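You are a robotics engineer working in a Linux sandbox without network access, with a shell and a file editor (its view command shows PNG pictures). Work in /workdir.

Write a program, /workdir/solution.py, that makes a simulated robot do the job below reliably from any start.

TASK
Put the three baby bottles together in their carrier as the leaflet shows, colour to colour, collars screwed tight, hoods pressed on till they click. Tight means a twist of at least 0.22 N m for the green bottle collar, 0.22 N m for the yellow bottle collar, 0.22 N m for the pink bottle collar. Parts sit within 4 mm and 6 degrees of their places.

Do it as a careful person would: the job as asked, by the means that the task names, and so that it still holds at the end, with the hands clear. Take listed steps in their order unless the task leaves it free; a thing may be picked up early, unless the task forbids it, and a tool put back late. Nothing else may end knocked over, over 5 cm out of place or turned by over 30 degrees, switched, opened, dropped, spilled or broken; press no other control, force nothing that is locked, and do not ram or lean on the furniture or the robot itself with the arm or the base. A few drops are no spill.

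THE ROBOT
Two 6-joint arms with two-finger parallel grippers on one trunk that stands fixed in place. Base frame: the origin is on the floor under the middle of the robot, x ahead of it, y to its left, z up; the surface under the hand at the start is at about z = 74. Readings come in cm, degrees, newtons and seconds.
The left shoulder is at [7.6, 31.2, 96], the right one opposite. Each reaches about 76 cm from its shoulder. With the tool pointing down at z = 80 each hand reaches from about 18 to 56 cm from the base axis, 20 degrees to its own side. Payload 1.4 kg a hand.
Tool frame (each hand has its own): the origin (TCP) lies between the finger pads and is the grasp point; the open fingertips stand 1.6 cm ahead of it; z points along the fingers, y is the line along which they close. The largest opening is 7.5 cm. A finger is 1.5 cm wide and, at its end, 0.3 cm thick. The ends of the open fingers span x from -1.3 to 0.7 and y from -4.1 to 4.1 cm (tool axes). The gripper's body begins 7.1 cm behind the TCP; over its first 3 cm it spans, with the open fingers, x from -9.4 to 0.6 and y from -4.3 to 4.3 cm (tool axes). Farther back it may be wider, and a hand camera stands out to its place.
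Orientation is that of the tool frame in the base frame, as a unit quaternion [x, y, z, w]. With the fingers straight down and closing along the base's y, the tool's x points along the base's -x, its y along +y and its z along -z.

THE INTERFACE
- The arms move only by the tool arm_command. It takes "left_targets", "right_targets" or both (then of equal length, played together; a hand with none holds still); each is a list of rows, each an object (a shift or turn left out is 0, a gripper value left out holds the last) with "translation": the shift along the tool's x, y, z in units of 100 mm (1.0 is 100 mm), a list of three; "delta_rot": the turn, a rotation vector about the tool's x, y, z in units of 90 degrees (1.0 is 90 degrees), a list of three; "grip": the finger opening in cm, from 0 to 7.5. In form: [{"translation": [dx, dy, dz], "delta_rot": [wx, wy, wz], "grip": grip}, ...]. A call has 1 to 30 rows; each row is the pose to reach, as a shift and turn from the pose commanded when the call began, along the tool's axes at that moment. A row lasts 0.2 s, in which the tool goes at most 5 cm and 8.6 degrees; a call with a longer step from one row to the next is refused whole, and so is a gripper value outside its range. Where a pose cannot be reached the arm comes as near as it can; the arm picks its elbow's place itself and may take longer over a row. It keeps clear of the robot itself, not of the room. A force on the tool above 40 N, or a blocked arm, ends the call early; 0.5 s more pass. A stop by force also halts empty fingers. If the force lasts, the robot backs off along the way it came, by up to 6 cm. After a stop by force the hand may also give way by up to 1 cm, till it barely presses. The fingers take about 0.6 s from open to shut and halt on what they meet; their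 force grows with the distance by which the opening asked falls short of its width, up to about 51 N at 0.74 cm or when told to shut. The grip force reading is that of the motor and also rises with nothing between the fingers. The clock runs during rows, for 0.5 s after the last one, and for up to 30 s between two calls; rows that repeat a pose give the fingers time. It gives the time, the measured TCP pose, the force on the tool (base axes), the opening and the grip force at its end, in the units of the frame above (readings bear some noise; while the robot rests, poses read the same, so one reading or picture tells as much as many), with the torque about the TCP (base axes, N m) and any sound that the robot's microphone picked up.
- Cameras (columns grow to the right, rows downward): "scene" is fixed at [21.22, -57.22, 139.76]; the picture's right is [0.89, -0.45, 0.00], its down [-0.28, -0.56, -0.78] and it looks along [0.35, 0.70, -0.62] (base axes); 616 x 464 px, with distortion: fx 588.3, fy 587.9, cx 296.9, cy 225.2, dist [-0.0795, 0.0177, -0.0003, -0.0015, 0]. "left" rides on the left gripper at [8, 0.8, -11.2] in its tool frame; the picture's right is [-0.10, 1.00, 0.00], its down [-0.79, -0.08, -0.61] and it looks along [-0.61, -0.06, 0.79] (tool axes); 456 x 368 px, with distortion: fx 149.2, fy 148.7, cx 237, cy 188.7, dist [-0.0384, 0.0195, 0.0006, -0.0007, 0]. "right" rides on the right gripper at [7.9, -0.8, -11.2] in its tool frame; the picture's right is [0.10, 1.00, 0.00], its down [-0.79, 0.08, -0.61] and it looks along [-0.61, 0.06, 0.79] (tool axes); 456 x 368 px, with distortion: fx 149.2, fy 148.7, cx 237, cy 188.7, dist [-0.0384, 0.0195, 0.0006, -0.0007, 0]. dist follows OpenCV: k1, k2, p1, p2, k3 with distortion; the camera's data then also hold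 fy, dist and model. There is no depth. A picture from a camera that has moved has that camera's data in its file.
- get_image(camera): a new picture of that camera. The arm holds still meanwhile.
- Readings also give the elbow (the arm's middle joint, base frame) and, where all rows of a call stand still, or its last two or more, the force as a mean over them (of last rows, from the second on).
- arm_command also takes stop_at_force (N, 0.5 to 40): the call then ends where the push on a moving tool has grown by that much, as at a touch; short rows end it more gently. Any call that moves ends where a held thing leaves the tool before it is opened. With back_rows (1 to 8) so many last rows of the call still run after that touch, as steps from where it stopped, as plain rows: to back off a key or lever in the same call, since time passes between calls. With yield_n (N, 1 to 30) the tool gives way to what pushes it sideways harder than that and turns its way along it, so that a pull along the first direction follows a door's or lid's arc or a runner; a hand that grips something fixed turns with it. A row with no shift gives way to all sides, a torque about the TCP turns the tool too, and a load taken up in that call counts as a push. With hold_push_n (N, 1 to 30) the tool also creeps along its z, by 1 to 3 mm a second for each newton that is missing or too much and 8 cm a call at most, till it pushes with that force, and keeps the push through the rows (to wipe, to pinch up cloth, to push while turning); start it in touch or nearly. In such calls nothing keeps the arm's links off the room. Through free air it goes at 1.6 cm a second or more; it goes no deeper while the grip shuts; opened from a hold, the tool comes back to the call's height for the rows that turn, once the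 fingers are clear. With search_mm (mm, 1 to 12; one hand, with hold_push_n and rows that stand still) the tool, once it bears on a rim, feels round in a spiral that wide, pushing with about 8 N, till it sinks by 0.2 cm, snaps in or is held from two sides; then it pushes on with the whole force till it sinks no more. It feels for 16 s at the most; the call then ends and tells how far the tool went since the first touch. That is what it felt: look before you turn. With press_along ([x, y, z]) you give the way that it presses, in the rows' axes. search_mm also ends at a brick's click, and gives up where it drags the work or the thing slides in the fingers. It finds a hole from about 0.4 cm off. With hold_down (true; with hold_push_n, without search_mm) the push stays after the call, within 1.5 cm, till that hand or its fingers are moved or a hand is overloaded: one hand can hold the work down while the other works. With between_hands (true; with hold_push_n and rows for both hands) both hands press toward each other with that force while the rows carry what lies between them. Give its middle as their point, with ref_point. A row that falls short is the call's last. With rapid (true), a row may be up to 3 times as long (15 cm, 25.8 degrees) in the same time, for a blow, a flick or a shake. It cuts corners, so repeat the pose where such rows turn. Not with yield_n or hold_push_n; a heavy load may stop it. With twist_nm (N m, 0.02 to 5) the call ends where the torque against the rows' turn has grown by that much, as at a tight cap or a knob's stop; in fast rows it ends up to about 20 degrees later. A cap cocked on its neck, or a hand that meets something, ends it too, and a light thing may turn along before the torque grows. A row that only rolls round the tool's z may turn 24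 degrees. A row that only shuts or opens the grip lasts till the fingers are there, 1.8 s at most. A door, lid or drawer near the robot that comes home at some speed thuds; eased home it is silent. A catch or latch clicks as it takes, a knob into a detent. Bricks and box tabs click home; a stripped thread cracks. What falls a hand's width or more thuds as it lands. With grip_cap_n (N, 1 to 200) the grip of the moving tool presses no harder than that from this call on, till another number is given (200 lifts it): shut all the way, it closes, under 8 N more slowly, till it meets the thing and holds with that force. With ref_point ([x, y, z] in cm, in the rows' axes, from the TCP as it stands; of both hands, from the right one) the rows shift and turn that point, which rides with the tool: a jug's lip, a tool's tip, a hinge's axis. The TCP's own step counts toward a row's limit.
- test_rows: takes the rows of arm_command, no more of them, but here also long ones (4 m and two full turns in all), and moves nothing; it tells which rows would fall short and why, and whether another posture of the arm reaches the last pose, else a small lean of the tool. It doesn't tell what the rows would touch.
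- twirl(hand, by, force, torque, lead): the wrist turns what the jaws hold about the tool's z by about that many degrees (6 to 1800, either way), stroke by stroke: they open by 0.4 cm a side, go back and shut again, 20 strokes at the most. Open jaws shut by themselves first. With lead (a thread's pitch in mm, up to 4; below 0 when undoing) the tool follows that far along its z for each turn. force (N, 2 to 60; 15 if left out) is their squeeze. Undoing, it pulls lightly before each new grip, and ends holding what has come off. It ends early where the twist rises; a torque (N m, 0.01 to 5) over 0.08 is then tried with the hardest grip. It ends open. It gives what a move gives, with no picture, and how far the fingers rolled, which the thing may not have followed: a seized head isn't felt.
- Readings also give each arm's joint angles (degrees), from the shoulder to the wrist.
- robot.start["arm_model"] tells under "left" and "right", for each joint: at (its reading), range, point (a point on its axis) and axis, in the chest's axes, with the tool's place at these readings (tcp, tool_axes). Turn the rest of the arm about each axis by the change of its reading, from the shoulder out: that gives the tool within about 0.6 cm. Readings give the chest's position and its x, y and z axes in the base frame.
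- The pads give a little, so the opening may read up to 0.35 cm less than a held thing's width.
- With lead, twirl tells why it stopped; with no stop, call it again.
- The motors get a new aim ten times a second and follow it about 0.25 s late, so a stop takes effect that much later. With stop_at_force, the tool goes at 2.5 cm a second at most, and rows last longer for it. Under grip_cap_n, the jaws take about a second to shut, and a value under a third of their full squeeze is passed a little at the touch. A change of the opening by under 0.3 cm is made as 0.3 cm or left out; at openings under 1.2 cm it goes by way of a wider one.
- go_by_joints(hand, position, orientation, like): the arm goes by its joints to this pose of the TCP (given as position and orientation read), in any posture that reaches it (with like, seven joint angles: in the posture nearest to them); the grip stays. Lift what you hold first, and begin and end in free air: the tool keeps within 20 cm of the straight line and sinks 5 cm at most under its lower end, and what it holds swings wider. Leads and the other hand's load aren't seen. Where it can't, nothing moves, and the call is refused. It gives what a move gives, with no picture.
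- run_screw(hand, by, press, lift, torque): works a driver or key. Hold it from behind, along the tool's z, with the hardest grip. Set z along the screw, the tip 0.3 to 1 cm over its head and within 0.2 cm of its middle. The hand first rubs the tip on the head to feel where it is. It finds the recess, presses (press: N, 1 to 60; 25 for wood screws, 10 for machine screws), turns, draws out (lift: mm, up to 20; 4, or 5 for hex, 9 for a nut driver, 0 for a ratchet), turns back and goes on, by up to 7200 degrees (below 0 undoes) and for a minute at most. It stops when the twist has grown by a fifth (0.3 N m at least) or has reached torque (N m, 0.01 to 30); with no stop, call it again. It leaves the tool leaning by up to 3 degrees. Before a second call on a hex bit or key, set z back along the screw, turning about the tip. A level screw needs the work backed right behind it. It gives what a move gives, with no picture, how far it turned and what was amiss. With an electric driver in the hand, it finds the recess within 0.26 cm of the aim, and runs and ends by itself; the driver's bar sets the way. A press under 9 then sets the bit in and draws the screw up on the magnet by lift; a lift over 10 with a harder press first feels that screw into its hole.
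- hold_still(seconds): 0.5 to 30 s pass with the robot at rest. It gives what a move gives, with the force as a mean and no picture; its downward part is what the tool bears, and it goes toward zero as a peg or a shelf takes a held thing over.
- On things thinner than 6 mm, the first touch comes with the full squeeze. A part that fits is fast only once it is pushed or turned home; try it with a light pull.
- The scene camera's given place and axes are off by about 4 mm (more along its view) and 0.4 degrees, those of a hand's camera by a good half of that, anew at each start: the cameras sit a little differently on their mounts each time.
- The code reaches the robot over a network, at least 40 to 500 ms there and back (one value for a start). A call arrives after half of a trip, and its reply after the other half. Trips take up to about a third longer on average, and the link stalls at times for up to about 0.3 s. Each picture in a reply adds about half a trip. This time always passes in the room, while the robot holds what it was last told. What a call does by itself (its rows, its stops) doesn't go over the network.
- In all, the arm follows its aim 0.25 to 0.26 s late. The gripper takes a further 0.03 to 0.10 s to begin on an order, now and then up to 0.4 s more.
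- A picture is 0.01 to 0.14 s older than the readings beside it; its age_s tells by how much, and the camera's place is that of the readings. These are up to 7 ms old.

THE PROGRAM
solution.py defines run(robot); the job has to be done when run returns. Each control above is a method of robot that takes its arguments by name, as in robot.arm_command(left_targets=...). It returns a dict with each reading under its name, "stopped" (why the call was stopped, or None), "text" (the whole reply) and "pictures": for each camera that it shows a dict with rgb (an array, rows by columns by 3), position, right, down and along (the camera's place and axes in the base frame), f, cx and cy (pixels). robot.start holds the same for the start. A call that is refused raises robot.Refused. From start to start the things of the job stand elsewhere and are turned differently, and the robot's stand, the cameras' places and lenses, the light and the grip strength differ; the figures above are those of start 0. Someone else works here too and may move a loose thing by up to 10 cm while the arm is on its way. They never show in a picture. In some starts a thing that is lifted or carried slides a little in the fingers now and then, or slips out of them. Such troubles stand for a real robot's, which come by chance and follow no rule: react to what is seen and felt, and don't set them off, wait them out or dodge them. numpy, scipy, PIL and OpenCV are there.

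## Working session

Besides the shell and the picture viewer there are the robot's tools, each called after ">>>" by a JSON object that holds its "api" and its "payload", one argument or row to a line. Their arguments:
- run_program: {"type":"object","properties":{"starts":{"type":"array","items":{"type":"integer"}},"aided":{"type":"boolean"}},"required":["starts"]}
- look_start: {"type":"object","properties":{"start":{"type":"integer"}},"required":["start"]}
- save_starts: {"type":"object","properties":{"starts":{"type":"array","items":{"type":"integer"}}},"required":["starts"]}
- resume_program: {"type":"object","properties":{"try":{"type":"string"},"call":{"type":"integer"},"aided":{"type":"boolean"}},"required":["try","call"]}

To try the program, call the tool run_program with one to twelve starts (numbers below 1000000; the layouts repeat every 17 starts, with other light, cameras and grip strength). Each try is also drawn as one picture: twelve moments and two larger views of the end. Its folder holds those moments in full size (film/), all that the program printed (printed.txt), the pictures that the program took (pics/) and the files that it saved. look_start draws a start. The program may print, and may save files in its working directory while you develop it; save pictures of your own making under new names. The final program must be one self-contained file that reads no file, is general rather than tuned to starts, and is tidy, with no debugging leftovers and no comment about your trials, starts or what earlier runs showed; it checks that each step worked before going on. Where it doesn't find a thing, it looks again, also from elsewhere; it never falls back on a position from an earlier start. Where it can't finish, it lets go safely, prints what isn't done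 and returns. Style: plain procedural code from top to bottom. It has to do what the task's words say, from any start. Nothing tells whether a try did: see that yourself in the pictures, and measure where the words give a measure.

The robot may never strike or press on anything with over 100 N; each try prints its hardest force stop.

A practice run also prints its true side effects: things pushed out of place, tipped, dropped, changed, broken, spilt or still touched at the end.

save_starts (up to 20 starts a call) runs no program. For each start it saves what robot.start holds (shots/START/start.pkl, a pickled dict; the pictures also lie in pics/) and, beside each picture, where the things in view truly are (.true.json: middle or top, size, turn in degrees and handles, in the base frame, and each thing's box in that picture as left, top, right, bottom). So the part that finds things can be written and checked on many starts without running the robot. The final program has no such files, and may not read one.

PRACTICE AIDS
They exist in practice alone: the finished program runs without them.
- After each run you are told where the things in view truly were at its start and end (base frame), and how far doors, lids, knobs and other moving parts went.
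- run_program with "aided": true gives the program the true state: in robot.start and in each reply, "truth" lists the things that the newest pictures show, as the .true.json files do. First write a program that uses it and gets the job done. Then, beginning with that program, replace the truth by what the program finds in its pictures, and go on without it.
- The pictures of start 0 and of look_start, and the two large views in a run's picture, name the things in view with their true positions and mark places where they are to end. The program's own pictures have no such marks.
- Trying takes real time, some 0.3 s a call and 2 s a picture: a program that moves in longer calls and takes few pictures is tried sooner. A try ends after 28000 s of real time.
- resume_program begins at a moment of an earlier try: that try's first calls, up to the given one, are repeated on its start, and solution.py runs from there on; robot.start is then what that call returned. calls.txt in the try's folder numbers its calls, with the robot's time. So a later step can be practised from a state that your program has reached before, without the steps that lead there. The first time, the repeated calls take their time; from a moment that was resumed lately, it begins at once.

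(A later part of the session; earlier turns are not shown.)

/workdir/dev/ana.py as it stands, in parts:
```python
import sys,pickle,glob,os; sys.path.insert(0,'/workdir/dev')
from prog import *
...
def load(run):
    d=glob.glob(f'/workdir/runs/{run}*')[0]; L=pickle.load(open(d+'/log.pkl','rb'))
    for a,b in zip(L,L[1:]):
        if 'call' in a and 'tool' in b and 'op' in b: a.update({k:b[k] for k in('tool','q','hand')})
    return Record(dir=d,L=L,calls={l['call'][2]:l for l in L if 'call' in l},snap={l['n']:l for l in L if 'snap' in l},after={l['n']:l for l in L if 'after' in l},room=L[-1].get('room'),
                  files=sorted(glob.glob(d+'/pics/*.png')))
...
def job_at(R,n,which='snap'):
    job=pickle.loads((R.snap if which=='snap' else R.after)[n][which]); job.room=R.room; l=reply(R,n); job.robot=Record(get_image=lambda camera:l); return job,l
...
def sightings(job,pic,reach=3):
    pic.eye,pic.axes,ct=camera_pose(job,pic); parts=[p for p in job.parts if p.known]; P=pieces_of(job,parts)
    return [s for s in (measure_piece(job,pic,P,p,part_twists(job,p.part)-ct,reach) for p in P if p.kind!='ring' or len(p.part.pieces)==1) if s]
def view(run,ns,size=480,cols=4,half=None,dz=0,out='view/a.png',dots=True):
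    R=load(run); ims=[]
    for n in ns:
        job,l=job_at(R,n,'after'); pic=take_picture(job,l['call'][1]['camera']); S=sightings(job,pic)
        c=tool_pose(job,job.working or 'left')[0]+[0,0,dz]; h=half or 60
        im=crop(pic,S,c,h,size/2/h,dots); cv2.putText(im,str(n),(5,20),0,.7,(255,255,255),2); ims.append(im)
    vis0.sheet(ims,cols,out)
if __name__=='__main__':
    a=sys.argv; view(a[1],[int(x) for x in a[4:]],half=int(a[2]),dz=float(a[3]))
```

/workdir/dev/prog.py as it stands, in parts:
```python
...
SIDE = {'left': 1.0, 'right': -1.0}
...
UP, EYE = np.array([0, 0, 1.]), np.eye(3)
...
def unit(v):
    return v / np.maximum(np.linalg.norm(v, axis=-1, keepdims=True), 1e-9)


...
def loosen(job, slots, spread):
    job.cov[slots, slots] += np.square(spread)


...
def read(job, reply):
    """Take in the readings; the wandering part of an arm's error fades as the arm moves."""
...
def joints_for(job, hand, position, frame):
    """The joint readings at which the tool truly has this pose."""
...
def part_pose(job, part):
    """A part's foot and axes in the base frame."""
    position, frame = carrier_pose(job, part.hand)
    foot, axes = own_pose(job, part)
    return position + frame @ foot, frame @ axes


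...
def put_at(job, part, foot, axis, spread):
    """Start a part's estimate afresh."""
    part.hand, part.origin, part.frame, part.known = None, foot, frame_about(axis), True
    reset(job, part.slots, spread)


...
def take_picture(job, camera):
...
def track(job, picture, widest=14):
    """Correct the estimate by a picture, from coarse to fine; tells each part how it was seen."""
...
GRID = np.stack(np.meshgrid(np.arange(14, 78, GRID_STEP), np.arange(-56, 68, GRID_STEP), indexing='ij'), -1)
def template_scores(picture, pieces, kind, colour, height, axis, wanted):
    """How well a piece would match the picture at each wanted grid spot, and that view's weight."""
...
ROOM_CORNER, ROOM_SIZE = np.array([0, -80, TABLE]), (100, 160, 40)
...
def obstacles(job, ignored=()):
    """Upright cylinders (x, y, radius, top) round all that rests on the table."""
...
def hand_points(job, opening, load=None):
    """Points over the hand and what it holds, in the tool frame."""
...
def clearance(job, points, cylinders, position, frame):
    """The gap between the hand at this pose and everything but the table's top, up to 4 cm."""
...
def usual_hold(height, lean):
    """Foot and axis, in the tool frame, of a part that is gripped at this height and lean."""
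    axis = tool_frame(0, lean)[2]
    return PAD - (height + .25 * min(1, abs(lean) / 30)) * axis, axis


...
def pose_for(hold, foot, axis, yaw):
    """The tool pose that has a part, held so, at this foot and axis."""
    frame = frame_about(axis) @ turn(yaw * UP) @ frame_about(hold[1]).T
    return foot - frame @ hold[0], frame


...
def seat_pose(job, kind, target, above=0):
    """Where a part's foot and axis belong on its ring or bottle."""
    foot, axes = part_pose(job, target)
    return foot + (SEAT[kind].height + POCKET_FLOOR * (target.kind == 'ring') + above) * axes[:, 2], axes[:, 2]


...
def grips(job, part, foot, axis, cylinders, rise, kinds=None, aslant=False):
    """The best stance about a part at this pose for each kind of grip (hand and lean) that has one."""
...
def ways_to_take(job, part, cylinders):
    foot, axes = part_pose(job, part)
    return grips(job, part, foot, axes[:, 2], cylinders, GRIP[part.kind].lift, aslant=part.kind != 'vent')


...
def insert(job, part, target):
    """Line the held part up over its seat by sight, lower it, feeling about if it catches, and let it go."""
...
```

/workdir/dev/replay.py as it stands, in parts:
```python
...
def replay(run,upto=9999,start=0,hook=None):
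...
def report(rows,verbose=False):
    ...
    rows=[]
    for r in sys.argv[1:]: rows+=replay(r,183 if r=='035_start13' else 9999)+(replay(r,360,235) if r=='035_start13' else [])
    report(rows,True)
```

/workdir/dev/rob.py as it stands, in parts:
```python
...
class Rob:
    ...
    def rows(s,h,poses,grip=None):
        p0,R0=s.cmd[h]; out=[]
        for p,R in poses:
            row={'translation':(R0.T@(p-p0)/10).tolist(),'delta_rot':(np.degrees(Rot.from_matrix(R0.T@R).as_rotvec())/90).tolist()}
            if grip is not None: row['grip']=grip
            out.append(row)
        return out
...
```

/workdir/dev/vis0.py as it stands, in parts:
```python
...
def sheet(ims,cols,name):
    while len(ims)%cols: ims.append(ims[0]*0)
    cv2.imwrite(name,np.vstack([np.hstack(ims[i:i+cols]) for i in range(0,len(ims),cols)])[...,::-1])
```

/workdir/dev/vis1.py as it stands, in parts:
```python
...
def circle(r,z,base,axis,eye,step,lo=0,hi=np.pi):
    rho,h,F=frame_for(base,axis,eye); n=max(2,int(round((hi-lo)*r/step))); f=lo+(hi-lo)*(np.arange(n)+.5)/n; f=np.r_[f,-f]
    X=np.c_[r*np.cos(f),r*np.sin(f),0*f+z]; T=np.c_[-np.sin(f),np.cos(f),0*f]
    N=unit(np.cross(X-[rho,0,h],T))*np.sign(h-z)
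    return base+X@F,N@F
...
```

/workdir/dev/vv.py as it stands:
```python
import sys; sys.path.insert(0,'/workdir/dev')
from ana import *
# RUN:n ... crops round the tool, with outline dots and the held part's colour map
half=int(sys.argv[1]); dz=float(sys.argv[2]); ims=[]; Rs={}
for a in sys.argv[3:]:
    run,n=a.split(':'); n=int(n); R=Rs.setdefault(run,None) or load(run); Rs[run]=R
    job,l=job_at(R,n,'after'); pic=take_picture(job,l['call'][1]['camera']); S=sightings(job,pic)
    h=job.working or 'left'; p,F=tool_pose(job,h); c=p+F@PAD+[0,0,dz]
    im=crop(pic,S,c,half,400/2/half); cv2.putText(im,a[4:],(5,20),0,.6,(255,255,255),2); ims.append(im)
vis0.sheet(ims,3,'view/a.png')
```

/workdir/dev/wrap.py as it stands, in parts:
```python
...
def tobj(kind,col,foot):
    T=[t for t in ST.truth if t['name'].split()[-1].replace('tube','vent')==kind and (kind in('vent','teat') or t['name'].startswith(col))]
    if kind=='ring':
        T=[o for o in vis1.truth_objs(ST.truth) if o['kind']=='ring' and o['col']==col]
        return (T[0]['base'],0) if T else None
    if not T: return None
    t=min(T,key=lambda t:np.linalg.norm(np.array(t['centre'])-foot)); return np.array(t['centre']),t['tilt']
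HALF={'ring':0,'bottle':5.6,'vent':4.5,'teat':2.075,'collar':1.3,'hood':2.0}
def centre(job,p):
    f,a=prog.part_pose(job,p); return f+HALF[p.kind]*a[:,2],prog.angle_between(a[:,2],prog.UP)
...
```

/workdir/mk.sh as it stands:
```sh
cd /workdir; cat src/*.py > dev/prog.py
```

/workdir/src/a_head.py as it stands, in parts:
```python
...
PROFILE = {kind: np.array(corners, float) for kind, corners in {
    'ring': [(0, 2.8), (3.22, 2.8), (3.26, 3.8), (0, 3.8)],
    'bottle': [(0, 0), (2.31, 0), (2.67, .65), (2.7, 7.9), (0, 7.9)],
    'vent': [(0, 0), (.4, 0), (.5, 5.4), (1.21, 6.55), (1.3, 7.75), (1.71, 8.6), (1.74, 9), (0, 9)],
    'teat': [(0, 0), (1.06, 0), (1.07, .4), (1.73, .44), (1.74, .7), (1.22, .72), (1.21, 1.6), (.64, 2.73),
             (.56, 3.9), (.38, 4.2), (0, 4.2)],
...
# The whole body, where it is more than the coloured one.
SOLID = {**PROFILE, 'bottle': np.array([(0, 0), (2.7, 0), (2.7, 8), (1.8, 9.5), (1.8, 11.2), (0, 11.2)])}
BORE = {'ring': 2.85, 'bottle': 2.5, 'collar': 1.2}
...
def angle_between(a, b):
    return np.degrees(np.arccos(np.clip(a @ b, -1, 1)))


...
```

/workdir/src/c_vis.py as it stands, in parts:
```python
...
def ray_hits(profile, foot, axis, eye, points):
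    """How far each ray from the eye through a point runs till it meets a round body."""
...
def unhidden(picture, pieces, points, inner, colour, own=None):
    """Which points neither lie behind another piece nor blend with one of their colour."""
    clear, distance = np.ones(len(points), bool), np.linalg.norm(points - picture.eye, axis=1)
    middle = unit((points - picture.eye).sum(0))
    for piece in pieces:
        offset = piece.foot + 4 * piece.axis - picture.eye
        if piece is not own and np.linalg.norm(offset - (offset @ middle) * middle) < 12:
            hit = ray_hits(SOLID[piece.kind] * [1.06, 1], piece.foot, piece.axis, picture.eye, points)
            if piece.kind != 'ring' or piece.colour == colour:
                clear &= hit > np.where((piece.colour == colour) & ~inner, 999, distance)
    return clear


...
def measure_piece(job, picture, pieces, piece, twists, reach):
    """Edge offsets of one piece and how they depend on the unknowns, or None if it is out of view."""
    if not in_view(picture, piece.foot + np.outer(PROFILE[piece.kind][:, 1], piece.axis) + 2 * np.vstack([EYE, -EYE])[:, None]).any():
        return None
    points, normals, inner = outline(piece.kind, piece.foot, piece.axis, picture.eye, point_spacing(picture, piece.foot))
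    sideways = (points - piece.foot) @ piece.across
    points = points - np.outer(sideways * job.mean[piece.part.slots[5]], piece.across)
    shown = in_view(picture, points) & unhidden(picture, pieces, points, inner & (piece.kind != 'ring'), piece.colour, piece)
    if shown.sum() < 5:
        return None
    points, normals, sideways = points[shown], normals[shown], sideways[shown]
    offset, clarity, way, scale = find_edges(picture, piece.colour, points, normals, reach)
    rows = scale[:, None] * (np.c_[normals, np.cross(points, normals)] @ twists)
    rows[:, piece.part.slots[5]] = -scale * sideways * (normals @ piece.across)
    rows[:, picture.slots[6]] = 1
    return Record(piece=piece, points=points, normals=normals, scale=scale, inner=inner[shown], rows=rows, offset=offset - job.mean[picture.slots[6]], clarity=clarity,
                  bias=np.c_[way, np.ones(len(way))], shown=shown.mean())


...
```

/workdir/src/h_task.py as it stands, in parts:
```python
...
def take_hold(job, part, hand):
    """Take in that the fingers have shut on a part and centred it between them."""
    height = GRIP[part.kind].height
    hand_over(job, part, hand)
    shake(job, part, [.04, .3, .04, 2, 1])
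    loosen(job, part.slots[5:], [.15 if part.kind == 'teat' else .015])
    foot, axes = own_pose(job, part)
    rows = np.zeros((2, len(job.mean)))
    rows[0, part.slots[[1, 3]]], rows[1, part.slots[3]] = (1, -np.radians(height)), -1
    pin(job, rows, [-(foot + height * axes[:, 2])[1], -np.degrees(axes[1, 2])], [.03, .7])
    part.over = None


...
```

```bash
cd /workdir; cat > dev/resid.py <<'E'
"""edge residuals with the parts at their true places"""
import sys; sys.path.insert(0,'/workdir/dev')
from ana import *
import wrap
def collect(run,upto=9999):
    R=load(run); out=[]
    for n in sorted(R.after):
        if n>upto or n<21: continue
        job,l=job_at(R,n,'after'); wrap.ST.truth=l['truth']; cam=l['call'][1]['camera']; pic=take_picture(job,cam); E=[]
        for p in job.parts:
            if not p.known: continue
            c,_=wrap.centre(job,p); t=wrap.tobj(p.kind,p.colour,c)
            if t is not None and np.linalg.norm(c-t[0])<1.8 and t[1]<=(1 if p.hand else 0): E.append((p,t[0]-wrap.HALF[p.kind]*UP,c-t[0],p.hand))
        if len(E)<4: continue
        g=np.median([e for p,f,e,h in E],0)
        for h in SIDE: job.mean[job.arms[h].slots[16:19]]-=g
        if cam=='scene': job.mean[pic.slots[:3]]-=g@pic.given[1]
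        job.cov*=0; loosen(job,pic.slots,[.4]*3+[1]*3+[.3]); pic=take_picture(job,cam)
        for p,f,e,h in E:
            flat=job.mean[p.slots[5]]
            if not h: f[2]=min([74,74.7,74.8,77.4,86.0,85.3,84.8,87,86.9],key=lambda z:abs(z-f[2]))
            put_at(job,p,f,UP,[.03,.03,.03 if h else .01,.05,.05,0])
            if h and p.kind=='teat': p.known=False
        job.parts=[p for p,f,e,h in E]; held={id(p) for p,f,e,h in E if h}
        track(job,pic,6); sd=np.sqrt(np.diag(job.cov)[pic.slots[:3]]).max()
        if sd>.12 and cam!='scene': continue
        for p in job.parts: job.mean[p.slots]*=0
        job.mean[pic.slots[6]]=0
        for s in sightings(job,pic,3):
            loc=s.points-s.piece.foot; z=loc@UP; rad=loc*[1,1,0]; view=unit(pic.eye-s.points); toward=(unit(rad)*unit(view*[1,1,0])).sum(1)
            out.append(dict(run=run,n=n,cam=cam,kind=s.piece.kind,col=s.piece.colour,held=id(s.piece.part) in held,merged=len(s.piece.part.pieces)>1,z=z,r=np.linalg.norm(rad,axis=1),toward=toward,elev=np.degrees(np.arcsin(view[:,2])),inner=s.inner,off=s.offset,clar=s.clarity,scale=s.scale,nz=s.normals[:,2]))
    return out
if __name__=='__main__':
    D=[]
    for r in sys.argv[2:]: D+=collect(r,186 if r=='035_start13' else 9999)
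    pickle.dump(D,open(sys.argv[1],'wb'))
E
export OMP_NUM_THREADS=1 OPENBLAS_NUM_THREADS=1; (python dev/resid.py /tmp/r1.pkl 035_start7 035_start13 & python dev/resid.py /tmp/r2.pkl 035_start9 ; wait)
cat > dev/resrep.py <<'E'
import pickle,sys,numpy as np
D=sum((pickle.load(open(f,'rb')) for f in sys.argv[1:]),[]); G={}
TOP={'collar':2.6,'hood':3.9,'bottle':7.85,'vent':8.9,'teat':4.1,'ring':3.7}
for d in D:
    k=d['kind']; reg=np.where(d['inner'],'inner',np.where(d['z']>TOP[k],'top',np.where(d['z']<.05,'foot',np.where(abs(d['toward'])<.5,'side',np.where(d['toward']>0,'front','back')))))
    for r in set(reg):
        m=reg==r; w=d['clar'][m]
        if w.sum()<1.5: G.setdefault((k,r),[]).append((d['col'],d['elev'].mean(),d['scale'].mean(),np.nan,w.mean())); continue
        G.setdefault((k,r),[]).append((d['col'],d['elev'].mean(),d['scale'].mean(),np.average(d['off'][m],weights=w),w.mean()))
def st(v):
    o=np.array([x[3] for x in v]); o=o[~np.isnan(o)]
    return '%4d %5.2f±%.2f'%(len(o),np.median(o),1.48*np.median(abs(o-np.median(o)))) if len(o)>3 else ' '*15
print('%-14s'%'',' | '.join('%-15s'%x for x in('elev<25','25-40','40-55','>55','scale<7','scale>10','green','yellow','pink')))
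for k in sorted(G):
    v=G[k]; print('%-7s%-7s'%k,' | '.join(st([x for x in v if f(x)]) for f in(lambda x:x[1]<25,lambda x:25<=x[1]<40,lambda x:40<=x[1]<55,lambda x:x[1]>=55,lambda x:x[2]<7,lambda x:x[2]>10,lambda x:x[0]=='green',lambda x:x[0]=='yellow',lambda x:x[0]=='pink')))
E
python dev/resrep.py /tmp/r1.pkl /tmp/r2.pkl
```

```text
               elev<25         | 25-40           | 40-55           | >55             | scale<7         | scale>10        | green           | yellow          | pink           
bottle foot       4 -0.48±0.85 |    6 -3.90±0.54 |  201 -1.81±0.53 |                 |  142 -1.75±0.29 |   31 -2.38±1.84 |   72 -1.83±0.38 |   57 -1.74±0.31 |   82 -2.00±1.36
bottle front                   |   14 -3.00±0.65 |  239 -1.15±0.70 |   25  0.27±0.45 |  151 -1.00±0.41 |   43 -1.94±1.24 |   97 -1.03±0.76 |   91 -1.05±0.63 |   90 -1.48±0.85
bottle inner     40 -0.05±0.32 |   89 -0.19±0.32 |  337 -0.34±0.34 |  287 -0.44±0.43 |  296 -0.25±0.30 |  179 -0.33±0.41 |  239 -0.41±0.33 |  258 -0.46±0.46 |  256 -0.14±0.30
bottle side      50 -0.24±0.37 |   98 -0.63±0.49 |  340 -0.12±0.30 |  101 -0.05±0.34 |  246 -0.16±0.33 |  140 -0.13±0.43 |  183 -0.27±0.29 |  183  0.06±0.52 |  223 -0.12±0.34
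collar back                    |  120  0.02±0.57 |  129  0.07±0.37 |  151  0.09±0.34 |  223 -0.00±0.51 |  118  0.18±0.30 |  130 -0.09±0.43 |  146  0.21±0.28 |  124  0.05±0.41
collar foot      83 -0.28±0.35 |  180 -0.22±0.30 |  123 -0.06±0.22 |  133 -0.01±0.18 |  297 -0.09±0.22 |  138 -0.17±0.38 |  155 -0.27±0.14 |  180 -0.02±0.24 |  184 -0.06±0.19
collar inner     51  0.59±2.95 |  116  0.35±0.35 |   91  0.29±0.42 |  120 -0.02±0.15 |  214  0.07±0.37 |  106  0.22±0.49 |  123  0.21±0.32 |  150  0.01±0.39 |  105  0.46±0.69
collar side      90 -0.49±0.56 |  195 -0.24±0.32 |  159 -0.16±0.28 |  151 -0.19±0.23 |  319 -0.25±0.24 |  163 -0.10±0.31 |  182 -0.27±0.17 |  204 -0.14±0.28 |  209 -0.25±0.47
collar top       74 -0.62±0.76 |  133 -0.72±1.16 |   71  0.07±0.73 |                 |  137 -1.11±0.71 |   99  0.10±0.59 |   93 -1.14±0.64 |   67 -1.11±1.50 |  118 -0.27±0.64
hood   back                    |                 |  141 -0.12±0.38 |  146 -0.08±0.30 |  191 -0.14±0.32 |   84  0.09±0.63 |  103 -0.37±0.19 |   72  0.07±0.10 |  112  0.07±0.33
hood   foot      78 -0.25±0.23 |  185 -0.08±0.17 |  143  0.08±0.33 |  138 -0.04±0.43 |  391 -0.04±0.22 |  112 -0.31±0.46 |  174 -0.17±0.42 |  187  0.04±0.31 |  183 -0.09±0.19
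hood   side      83 -0.41±0.39 |  194 -0.34±0.21 |  171 -0.20±0.19 |  149 -0.10±0.35 |  412 -0.28±0.18 |  122  0.01±0.66 |  201 -0.35±0.16 |  198 -0.20±0.26 |  198 -0.15±0.27
hood   top       64 -0.35±0.85 |  160 -0.79±0.66 |  128 -0.27±0.33 |   72 -0.03±0.16 |  297 -0.36±0.51 |   76  0.01±0.40 |  114 -0.66±0.29 |  158 -0.48±0.72 |  152 -0.08±0.24
ring   front                   |   10 -0.26±0.11 |   30 -0.11±0.26 |   64 -0.45±0.59 |   42 -0.24±0.29 |   36 -0.46±0.70 |   42 -0.31±0.30 |   40 -0.73±0.54 |   25 -0.18±0.36
ring   inner                   |   11 -0.53±0.32 |   38 -0.09±0.56 |   63 -0.05±0.32 |   45 -0.11±0.50 |   43 -0.21±0.62 |   43 -0.16±0.37 |   43 -0.54±0.80 |   29  0.19±0.18
ring   side                    |   11 -0.31±0.16 |   33 -0.34±0.61 |   72 -0.43±0.45 |   46 -0.49±0.42 |   40 -0.35±0.37 |   47 -0.46±0.37 |   43 -0.43±0.59 |   29 -0.08±0.34
ring   top                     |   11 -0.58±0.37 |   45 -0.39±0.45 |   75 -0.16±0.21 |   58 -0.51±0.31 |   43 -0.07±0.25 |   50 -0.23±0.22 |   49 -0.24±0.32 |   35 -0.06±0.51
teat   back      45  0.14±0.38 |  102 -0.02±0.37 |  169  0.01±0.30 |  114 -0.02±0.21 |  268  0.07±0.28 |   66 -0.03±0.28 |                 |                 |                
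teat   foot      14 -0.36±0.60 |   72 -0.03±0.36 |                 |                 |   60 -0.08±0.34 |    8 -0.17±0.83 |                 |                 |                
teat   front     64  0.11±0.41 |  115 -0.16±0.27 |  153 -0.25±0.43 |   73 -0.38±0.24 |  250 -0.21±0.32 |   59 -0.42±0.46 |                 |                 |                
teat   side     117  0.20±0.51 |  172 -0.06±0.30 |  189 -0.03±0.17 |  119 -0.04±0.24 |  288 -0.03±0.17 |  159 -0.02±0.60 |                 |                 |                
teat   top       27  0.20±0.53 |  111 -0.03±0.42 |  125 -0.17±0.24 |   28 -0.10±0.28 |  155 -0.05±0.32 |   71 -0.08±0.57 |                 |                 |                
vent   front                   |   20  0.21±0.22 |   91  0.15±0.33 |   65 -0.10±0.41 |   76 -0.10±0.27 |   55  0.30±0.24 |                 |                 |                
vent   side      30 -0.31±0.47 |   71 -0.15±0.34 |  131 -0.09±0.16 |   69  0.12±0.23 |  133 -0.10±0.15 |   81  0.01±0.52 |                 |                 |                
vent   top       29 -0.46±0.39 |   68 -0.19±0.38 |  123 -0.03±0.42 |   71  0.11±0.25 |  127 -0.26±0.30 |   79  0.15±0.30 |                 |                 |                
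```

```bash
cd /workdir; cat > dev/sub.py <<'E'
def sub(f,a,b,n=1):
    f='/workdir/src/'+f if '/' not in f else f
    s=open(f).read(); assert s.count(a)>=1,('missing',f,a); assert n==0 or s.count(a)==n,('count',s.count(a),a); open(f,'w').write(s.replace(a,b))
E
python - <<'E'
import sys; sys.path.insert(0,'/workdir/dev')
from sub import sub
sub('a_head.py',"SOLID = {**PROFILE, 'bottle': np.array([(0, 0), (2.7, 0), (2.7, 8), (1.8, 9.5), (1.8, 11.2), (0, 11.2)])}",
"""SOLID = {**PROFILE, 'ring': np.array([(0, 0), (3.26, 0), (3.26, 3.8), (0, 3.8)]),
         'bottle': np.array([(0, 0), (2.7, 0), (2.7, 8), (1.8, 9.5), (1.8, 11.2), (0, 11.2)])}""")
sub('c_vis.py',"""            hit = ray_hits(SOLID[piece.kind] * [1.06, 1], piece.foot, piece.axis, picture.eye, points)
            if piece.kind != 'ring' or piece.colour == colour:
                clear &= hit > np.where((piece.colour == colour) & ~inner, 999, distance)
""","""            clear &= ray_hits(SOLID[piece.kind] * [1.06, 1], piece.foot, piece.axis, picture.eye, points) > distance
            if piece.colour == colour:
                clear &= np.isinf(ray_hits(PROFILE[piece.kind] * [1.06, 1], piece.foot, piece.axis, picture.eye, points)) | inner
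""")
sub('c_vis.py',"""    if shown.sum() < 5:
""","""    if piece.kind in ('collar', 'hood') and angle_between(unit(picture.eye - piece.foot), piece.axis) > 36:
        shown &= (points - piece.foot) @ piece.axis < PROFILE[piece.kind][-1, 1] - .05  # seen aslant, the top shines
    if shown.sum() < 5:
""")
sub('c_vis.py',"rows[:, picture.slots[6]] = 1\n","rows[:, picture.slots[6]] = piece.colour != 'white'\n")
sub('c_vis.py',"offset=offset - job.mean[picture.slots[6]], clarity","offset=offset - rows[:, picture.slots[6]] * job.mean[picture.slots[6]], clarity")
sub('h_task.py',"    loosen(job, part.slots[5:], [.15 if part.kind == 'teat' else .015])\n","""    if part.kind == 'teat':
        job.mean[part.slots[5]] = .11
        loosen(job, part.slots[5:], [.05])
""")
E
sh mk.sh; cat > dev/rp.sh <<'E'
cd /workdir; export OMP_NUM_THREADS=1 OPENBLAS_NUM_THREADS=1
cat > /tmp/rp.py <<'F'
import sys; sys.path.insert(0,'/workdir/dev')
from replay import *
from multiprocessing import Pool
import cv2
def one(a):
    cv2.setNumThreads(1); run,s,e=(a.split(':')+['0','9999'])[:3] if ':' in a else (a,0,9999); return replay(run,int(e),int(s))
if __name__=='__main__':
    v='-v' in sys.argv
    with Pool(2) as p: rows=sum(p.map(one,[a for a in sys.argv[1:] if a!='-v'],1),[])
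    report(rows,v); pickle.dump(rows,open('/tmp/rows.pkl','wb'))
F
python /tmp/rp.py "$@"
E
time sh dev/rp.sh 035_start7 035_start9 035_start13:0:183 035_start13:235:360
```

```text
bottle   9 mean [-0.06  0.02 -0.06  1.13  0.78  0.87] rms [0.1  0.06 0.1  1.25] max [0.22 0.11 0.19 2.28]
bottle*  9 mean [-0.08  0.06 -0.01  0.18  0.95  0.85] rms [0.1  0.08 0.06 0.63] max [0.16 0.19 0.14 1.49]
collar   6 mean [ 0.05 -0.01  0.02  2.08  0.67  0.8 ] rms [0.07 0.02 0.08 2.17] max [0.11 0.04 0.12 3.32]
collar*  6 mean [ 0.06  0.01 -0.05 -1.23  0.83  0.69] rms [0.13 0.05 0.09 2.25] max [0.21 0.1  0.16 4.86]
hood     6 mean [ 0.02 -0.01 -0.01  1.06  0.29  0.51] rms [0.06 0.05 0.13 1.14] max [0.1  0.07 0.29 1.6 ]
hood*    6 mean [ 0.1   0.03 -0.11  0.32  0.84  0.84] rms [0.15 0.04 0.14 1.05] max [0.25 0.08 0.27 2.01]
teat     9 mean [ 0.03  0.02 -0.17  3.19  0.52  0.54] rms [0.21 0.04 0.29 7.62] max [ 0.52  0.07  0.83 22.51]
teat*    8 mean [ 0.04 -0.02 -0.04  1.16  0.58  0.91] rms [0.1  0.12 0.06 2.63] max [0.22 0.19 0.1  6.9 ]
vent     7 mean [0.02 0.02 0.08 0.53 0.71 0.78] rms [0.05 0.05 0.09 0.6 ] max [0.09 0.11 0.14 1.08]
vent*    7 mean [ 0.1   0.   -0.02 -1.13  0.89  0.84] rms [0.14 0.08 0.1  1.19] max [0.2  0.15 0.19 1.66]
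real	0m42.834s
user	1m15.812s
sys	0m0.507s
```

```bash
cd /workdir; python - <<'E'
import sys; sys.path.insert(0,'/workdir/dev')
from replay import *
rows=pickle.load(open('/tmp/rows.pkl','rb'))
for r in rows:
    if len(r.E)==2 and 'insert' in r.ctx and not r.E[0].held and r.E[0].kind in('teat','hood'):
        a,b=r.E; print(r.run,r.n,r.cam[0],a.kind,(a.e-b.e)@r.F,'tilt %.1f/%s fit %.2f shown %.2f'%(a.tilt,a.ttilt,a.fit,a.shown))
E
python dev/vv.py 40 -5 035_start7:272 035_start7:301 035_start7:335 035_start9:272 035_start9:296 035_start13:327
```

```text
035_start7 272 l teat [-0.11  0.06  0.02] tilt 0.2/0 fit 0.92 shown 1.00
035_start7 273 s teat [-0.03  0.05 -0.05] tilt 0.2/0 fit 0.42 shown 0.29
035_start7 301 r teat [ 0.16 -0.03 -0.06] tilt 1.7/0 fit 0.80 shown 0.97
035_start7 302 s teat [ 0.26 -0.02 -0.13] tilt 1.8/0 fit 0.25 shown 0.38
035_start7 335 l teat [ 0.12  0.03 -0.05] tilt 0.9/0 fit 0.32 shown 0.92
035_start7 336 s teat [ 0.12  0.03 -0.05] tilt 0.9/0 fit 0.00 shown 0.00
035_start7 728 l hood [ 0.1  -0.05  0.01] tilt 0.3/0 fit 1.00 shown 0.42
035_start7 729 s hood [ 0.1  -0.05  0.01] tilt 0.3/0 fit 0.00 shown 0.00
035_start7 770 l hood [ 0.05  0.01 -0.29] tilt 0.9/0 fit 0.97 shown 0.38
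035_start7 771 s hood [ 0.05  0.01 -0.29] tilt 0.9/0 fit 0.00 shown 0.00
035_start7 818 l hood [ 0.06 -0.07  0.06] tilt 0.8/0 fit 1.00 shown 0.45
035_start7 819 s hood [ 0.06 -0.07  0.06] tilt 0.8/0 fit 0.00 shown 0.00
035_start9 272 l teat [ 0.3  -0.05 -0.45] tilt 9.1/10 fit 0.57 shown 0.90
035_start9 273 s teat [ 0.06 -0.02 -0.16] tilt 8.3/10 fit 0.83 shown 0.57
035_start9 296 l teat [ 0.18  0.03 -0.06] tilt 3.1/0 fit 0.42 shown 1.00
035_start9 297 s teat [ 0.16  0.03 -0.06] tilt 2.7/0 fit 0.93 shown 0.54
035_start9 323 l teat [ 0.09 -0.01  0.01] tilt 0.6/0 fit 0.46 shown 1.00
035_start9 324 s teat [ 0.13 -0.02 -0.12] tilt 0.7/0 fit 0.70 shown 0.71
035_start9 351 r teat [-0.01  0.04 -0.07] tilt 0.4/0 fit 0.86 shown 0.98
035_start9 352 s teat [-0.    0.04 -0.08] tilt 0.4/0 fit 0.60 shown 0.33
035_start9 731 l hood [-0.04  0.    0.03] tilt 2.4/0 fit 1.00 shown 0.45
035_start9 732 s hood [-0.03 -0.    0.02] tilt 1.6/0 fit 1.00 shown 0.25
035_start9 776 r hood [0.01 0.06 0.01] tilt 0.6/0 fit 0.94 shown 0.43
035_start9 777 s hood [0.03 0.07 0.02] tilt 1.5/0 fit 0.71 shown 0.22
035_start9 817 r hood [-0.07 -0.04  0.09] tilt 1.2/0 fit 1.00 shown 0.61
035_start9 818 s hood [-0.07 -0.04  0.1 ] tilt 1.2/0 fit 0.00 shown 0.00
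035_start13 287 r teat [-0.86 -0.09 -0.54] tilt 25.0/0 fit 0.23 shown 0.74
035_start13 288 s teat [-0.52  0.07 -0.83] tilt 22.5/0 fit 0.04 shown 0.56
035_start13 327 l teat [ 0.02 -0.02 -0.  ] tilt 1.8/0 fit 0.64 shown 1.00
035_start13 328 s teat [ 0.1  -0.01 -0.01] tilt 1.2/0 fit 0.91 shown 0.67
```

```bash
cd /workdir; cat > dev/roomv.py <<'E'
import sys; sys.path.insert(0,'/workdir/dev')
from ana import *
ims=[]
for run in sys.argv[1:]:
    R=load(run); job=pickle.loads([l for l in R.L if 'step' in l][0]['step']); h=(R.room<0).sum(2)
    im=np.dstack([np.clip(h*9,0,255),job.bare*150,job.bare*0]).astype(np.uint8); im=cv2.resize(im,None,fx=4,fy=4,interpolation=cv2.INTER_NEAREST)
    for p in job.parts:
        if p.known: f=part_pose(job,p)[0]-ROOM_CORNER; cv2.circle(im,(int(f[1]*4+2),int(f[0]*4+2)),8,(255,255,255),1)
    ims.append(im[::-1,::-1].copy())
vis0.sheet(ims,2,'view/a.png')
E
python dev/roomv.py 035_start4 035_start7 035_start9 035_start13
```

```text
(no output)
```

View /workdir/view/a.png

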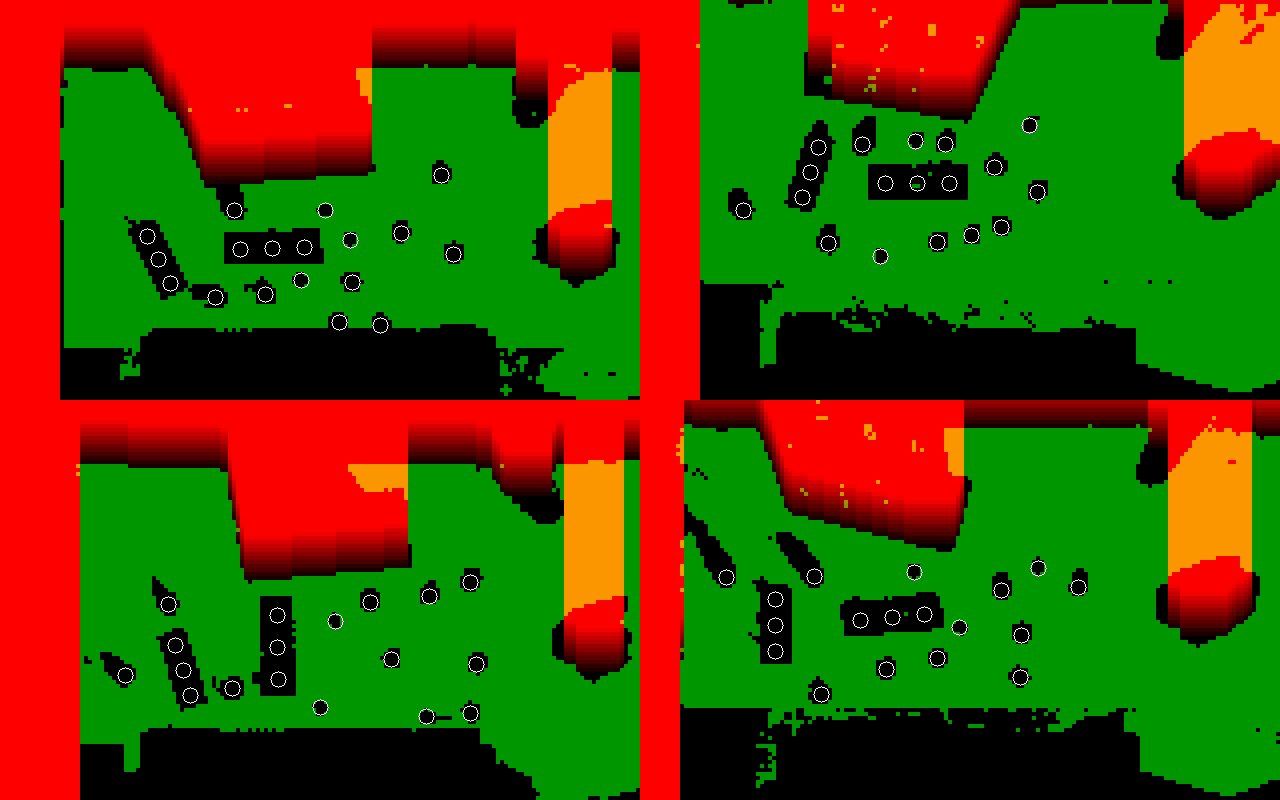

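View /workdir/runs/035_start4/film.png

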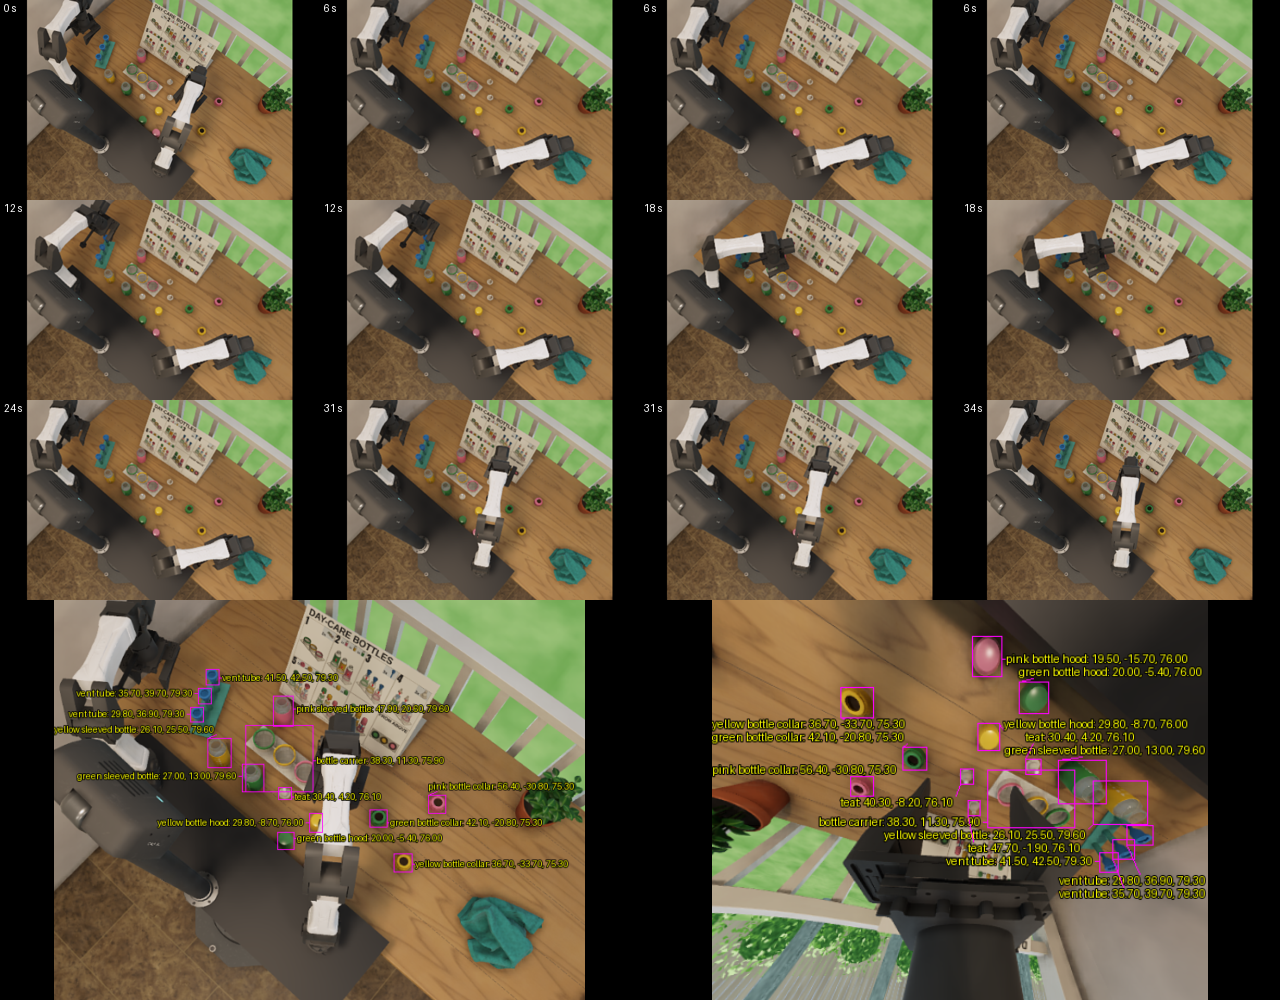

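```bash
cd /workdir; python - <<'E'
import sys; sys.path.insert(0,'/workdir/dev')
from ana import *
R=load('035_start4'); job=pickle.loads([l for l in R.L if 'step' in l][0]['step']); job.room=R.room
p=[p for p in job.parts if p.kind=='bottle' and p.colour=='pink'][0]; t=job.targets['pink']
print(part_pose(job,p),part_pose(job,t)); print([(q.kind[0]+q.colour[0],part_pose(job,q)[0].round(1).tolist()) for q in job.parts])
print(list(ways_to_take(job,p,obstacles(job,[p]))))
print(list(grips(job,p,*seat_pose(job,'bottle',t),obstacles(job,[p,t]),6.5)))
f,a=part_pose(job,p)
for lean in(0,15,30):
  for yaw in(-60,-30,0,30):
    pos,F=pose_for(usual_hold(10.4,lean),f,UP,yaw); print(lean,yaw,[round(clearance(job,hand_points(job,5.5),obstacles(job,[p]),pos+h*UP,F),1) for h in(0,5)],joints_for(job,'left',pos,F))
h=(R.room<0).sum(2)
for x in range(48,68,2): print(x,h[x,90:116:2])
E
cat runs/035_start4/trace.txt | head -12 | cut -c1-400
```

```text
(array([ 18.03, -15.71,  73.99]), array([[ 1.,  0., -0.],
       [ 0.,  1.,  0.],
       [ 0., -0.,  1.]])) (array([37.53,  3.35, 74.  ]), array([[ 1.,  0., -0.],
       [ 0.,  1.,  0.],
       [ 0., -0.,  1.]]))
[('rg', [37.2, 19.4, 74.0]), ('ry', [37.4, 11.4, 74.0]), ('rp', [37.5, 3.4, 74.0]), ('bg', [26.0, 13.0, 74.0]), ('by', [25.0, 25.5, 74.0]), ('bp', [18.0, -15.7, 74.0]), ('vb', [34.6, 39.8, 74.8]), ('vb', [28.7, 37.0, 74.8]), ('vb', [40.4, 42.7, 74.8]), ('tw', [29.4, 4.2, 74.0]), ('tw', [39.4, -8.1, 74.0]), ('tw', [46.8, -1.8, 74.0]), ('cg', [41.2, -20.8, 74.0]), ('cy', [35.9, -33.8, 74.0]), ('cp', [55.6, -30.8, 74.0]), ('hg', [19.0, -5.4, 74.0]), ('hy', [28.9, -8.7, 74.0]), ('hp', [46.8, 20.9, 74.0])]
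[]
[('left', -30), ('left', -25), ('left', -20), ('left', -15), ('left', -10), ('left', -5), ('left', 0), ('left', 5), ('left', 10), ('left', 15), ('left', 20), ('left', 25), ('left', 30), ('left', 35), ('left', 40), ('left', 45), ('left', 50), ('right', -30), ('right', -25), ('right', -20), ('right', -15), ('right', -10), ('right', -5), ('right', 0), ('right', 5), ('right', 10), ('right', 15), ('right', 20), ('right', 25), ('right', 30), ('right', 35), ('right', 40), ('right', 45), ('right', 50)]
0 -60 [4, 4] [73.97 63.81 35.17 77.94 88.84 15.41]
0 -30 [4, 4] [71.9  59.2  44.05 73.8  88.69 43.34]
0 0 [4, 4] [70.55 53.04 55.59 68.54 88.54 71.99]
0 30 [4, 4] [ 70.35  47.12  66.36  63.8   88.43 101.78]
15 -60 [4, 4] [75.37 42.8  73.2  46.39 93.02 16.34]
15 -30 [4, 4] [75.71 44.45 70.04 51.96 99.9  46.2 ]
15 0 [4, 4] [ 75.89  47.54  64.3   61.64 103.76  76.92]
15 30 [4, 4] [ 75.86  51.52  57.12  72.89 103.5  107.9 ]
30 -60 [4, 4] [77.05 30.56 96.83 20.55 97.77 16.36]
30 -30 [4, 4] [ 80.04  35.34  87.89  33.51 112.31  47.48]
30 0 [4, 4] [ 81.43  45.18  70.    57.23 119.54  81.75]
30 30 [4, 4] [ 81.05  60.6   41.88  86.68 117.47 115.55]
48 [0 0 0 0 0 0 0 0 0 0 0 0 0]
50 [0 0 0 0 0 0 0 0 0 0 0 0 0]
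52 [0 0 0 0 0 0 0 0 0 0 0 0 0]
54 [0 0 3 3 3 3 3 3 3 3 0 0 0]
56 [5 5 8 8 8 8 8 8 8 8 0 0 0]
58 [10 10 12 12 12 12 12 12 12 12  3  0  0]
60 [15 15 17 17 17 17 17 17 17 17  8  0  0]
62 [20 20 22 22 22 22 22 22 22 22 12  0  0]
64 [24 24 27 27 27 27 27 27 27 27 17  5  0]
66 [28 28 28 28 28 28 28 28 28 28 22 10  0]
3   look scene 
5   look left  stray tw:0.0
7   look left 
9   look left 
11   look left  stray bg:0.4
14   look right 
16   look right 
18   look right 
20   look right  stray ry:0.3
20 SURVEY [('rg', 0.69), ('ry', 0.57), ('rp', 0.81), ('bg', 0.41), ('by', 0.39), ('bp', 0.93), ('vb', 0.72), ('vb', 0.77), ('vb', 0.78), ('tw', 0.66), ('tw', 0.83), ('tw', 0.85), ('cg', 0.81), ('cy', 0.73), ('cp', 0.71), ('hg', 0.85), ('hy', 0.72), ('hp', 0.42)]
20 STEP bottle pink
20 FIT pink bottle -> pink t 33.5 cpu 38
```

```bash
cd /workdir; cat > dev/survey_pics.py <<'E'
import sys; sys.path.insert(0,'/workdir/dev')
from ana import *
def survey_pics(run):
    R=load(run); ns=sorted(R.after)[:9]; P=[]
    for n in ns:
        job,l=job_at(R,n,'after'); P.append(take_picture(job,l['call'][1]['camera']))
    return R,job,P
E
python - <<'E'
import sys; sys.path.insert(0,'/workdir/dev')
from survey_pics import *
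R,job,P=survey_pics('035_start4')
for kind,col,xy in(('bottle','pink',(18,-15.7)),('hood','pink',(18.5,-15.7)),('bottle','pink',(46.9,20.8)),('hood','pink',(46.8,20.9)),('bottle','green',(26,13)),('bottle','yellow',(25,25.5))):
    w=np.linalg.norm(GRID-xy,axis=-1)<1.3; V=[template_scores(p,[],kind,col,74,UP,w) for p in P]
    tot=sum(s*x for s,x in V)/np.maximum(sum(x for s,x in V),.4); i=np.unravel_index((tot*w).argmax(),w.shape)
    print(kind,col,GRID[i],'%.2f'%tot[i],' '.join('%.2f/%.2f'%(s[i],x[i]) for s,x in V))
vis0.sheet([cv2.resize(p.image.astype(np.uint8),(426,344)) for p in P],3,'view/a.png')
E
```

```text
bottle pink [ 18.  -15.6] 0.83 0.00/0.00 0.00/0.00 0.00/0.00 0.00/0.00 0.61/0.15 0.00/0.00 0.00/0.00 0.00/0.00 0.87/0.83
hood pink [ 18.4 -15.6] 0.86 0.00/0.00 0.00/0.00 0.00/0.00 0.00/0.00 1.00/0.22 0.00/0.00 0.00/0.00 0.00/0.00 0.81/0.55
bottle pink [46.8 20.8] 0.77 0.11/0.70 0.90/0.47 0.93/0.66 0.95/0.79 0.95/0.29 0.00/0.00 0.00/0.00 0.95/0.49 0.00/0.00
hood pink [46.4 20.4] 0.42 0.25/0.70 0.39/0.47 0.55/0.65 0.41/0.78 0.49/0.42 0.00/0.00 0.00/0.00 0.49/0.49 0.00/0.00
bottle green [26.  12.8] 0.43 0.19/0.75 0.87/0.56 0.00/0.00 0.00/0.00 0.00/0.82 0.00/0.00 0.00/0.00 0.73/0.16 0.83/0.56
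bottle yellow [25.2 24.8] 0.44 0.58/0.72 0.47/0.72 0.00/0.00 0.00/0.00 0.23/0.79 0.00/0.00 0.00/0.00 0.00/0.00 0.55/0.42
```

View /workdir/view/a.png

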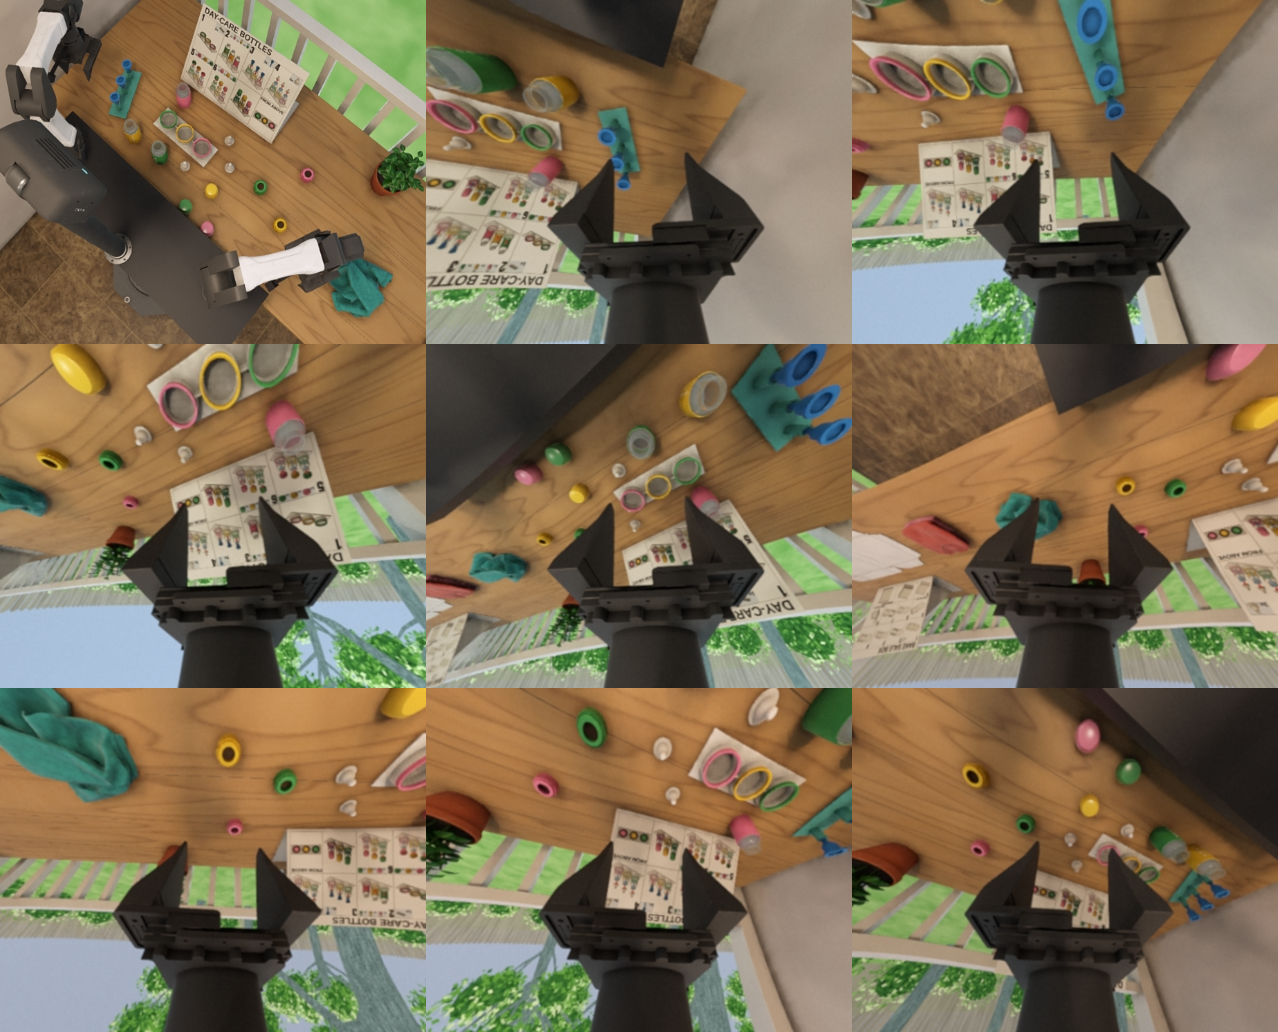

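```bash
cd /workdir; cat > dev/tw.py <<'E'
import sys; sys.path.insert(0,'/workdir/dev')
from ana import *
for run in sys.argv[1:]:
    R=load(run); seq=[];ang=0
    for n in sorted(R.calls):
        l=R.calls[n]
        if l['ctx'][-1:]==['screw'] and 'hand' in l:
            h=l['hand']; r=l['call'][1][h+'_targets'][-1]; a=90*np.linalg.norm(r['delta_rot'])
            if l[h+'_opening']<5 and a>6: ang+=a; seq.append((round(ang),l[h+'_torque'][2],round(l[h+'_wrist_force'][2])))
        elif l['ctx'][:1]==['fit_part'] and seq or n==max(R.calls) and seq:
            print(run,n,'base %.2f max %.2f'%(np.median([s[1] for s in seq[:6]]),max([s[1] for s in seq[:-4]]+[0])),'F',np.median([s[2] for s in seq]),seq[-5:]); seq=[];ang=0
E
python dev/tw.py 035_start7 035_start9; for s in 7 9; do grep -E "FIT|lower" runs/035_start$s/trace.txt | awk '/FIT/{printf "\n%s:",$4} /lower/{printf " %s",$4}' | tr '\n' ' '; echo; done
```

```text
035_start7 480 base 0.04 max 0.19 F 24.0 [(665, 0.13, 26), (671, -0.04, 6), (677, -0.07, 18), (707, 0.61, 24), (716, -0.1, 3)]
035_start7 589 base 0.07 max 0.17 F 25.0 [(582, 0.1, 25), (612, 0.08, 25), (627, 0.36, 25), (657, 0.78, 24), (664, -0.1, 8)]
035_start7 698 base 0.09 max 0.14 F 25.0 [(539, 0.12, 24), (569, 0.16, 25), (599, 0.11, 25), (629, 0.66, 24), (635, -0.07, 8)]
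035_start9 457 base 0.10 max 0.12 F 20.0 [(510, 0.09, 16), (540, 0.13, 18), (570, 0.13, 20), (600, 0.12, 18), (630, 0.45, 14)]
035_start9 591 base 0.10 max 0.13 F 22.5 [(540, 0.13, 24), (570, 0.11, 25), (600, 0.11, 23), (630, 0.39, 18), (660, 0.48, 21)]
035_start9 700 base 0.12 max 0.13 F 22.0 [(510, 0.13, 23), (540, 0.09, 22), (570, 0.13, 24), (600, 0.13, 23), (630, 0.51, 18)]
 -0.23 bottle: 2.42 2.94 3.26 0.08 bottle: 0.12 bottle: 3.29 0.06 vent: 0.61 vent: 0.79 vent: 0.83 teat: 0.14 teat: 0.1 teat: 0.27 collar: 1.98 1.96 2.05 0.04 collar: 0.46 collar: 0.8 -0.02 hood: 0.09 -0.09 hood: -0.11 -0.1 hood: 0.08 -0.07
 bottle: -0.01 bottle: -0.03 bottle: -0.02 vent: 0.84 vent: 0.55 vent: vent: 0.58 teat: -0.11 0.0 teat: 0.04 teat: 0.07 teat: 0.15 collar: -0.01 collar: 0.06 -0.13 collar: 0.88 -0.12 hood: -0.03 -0.14 hood: -0.01 -0.26 hood: -0.08 -0.25
```

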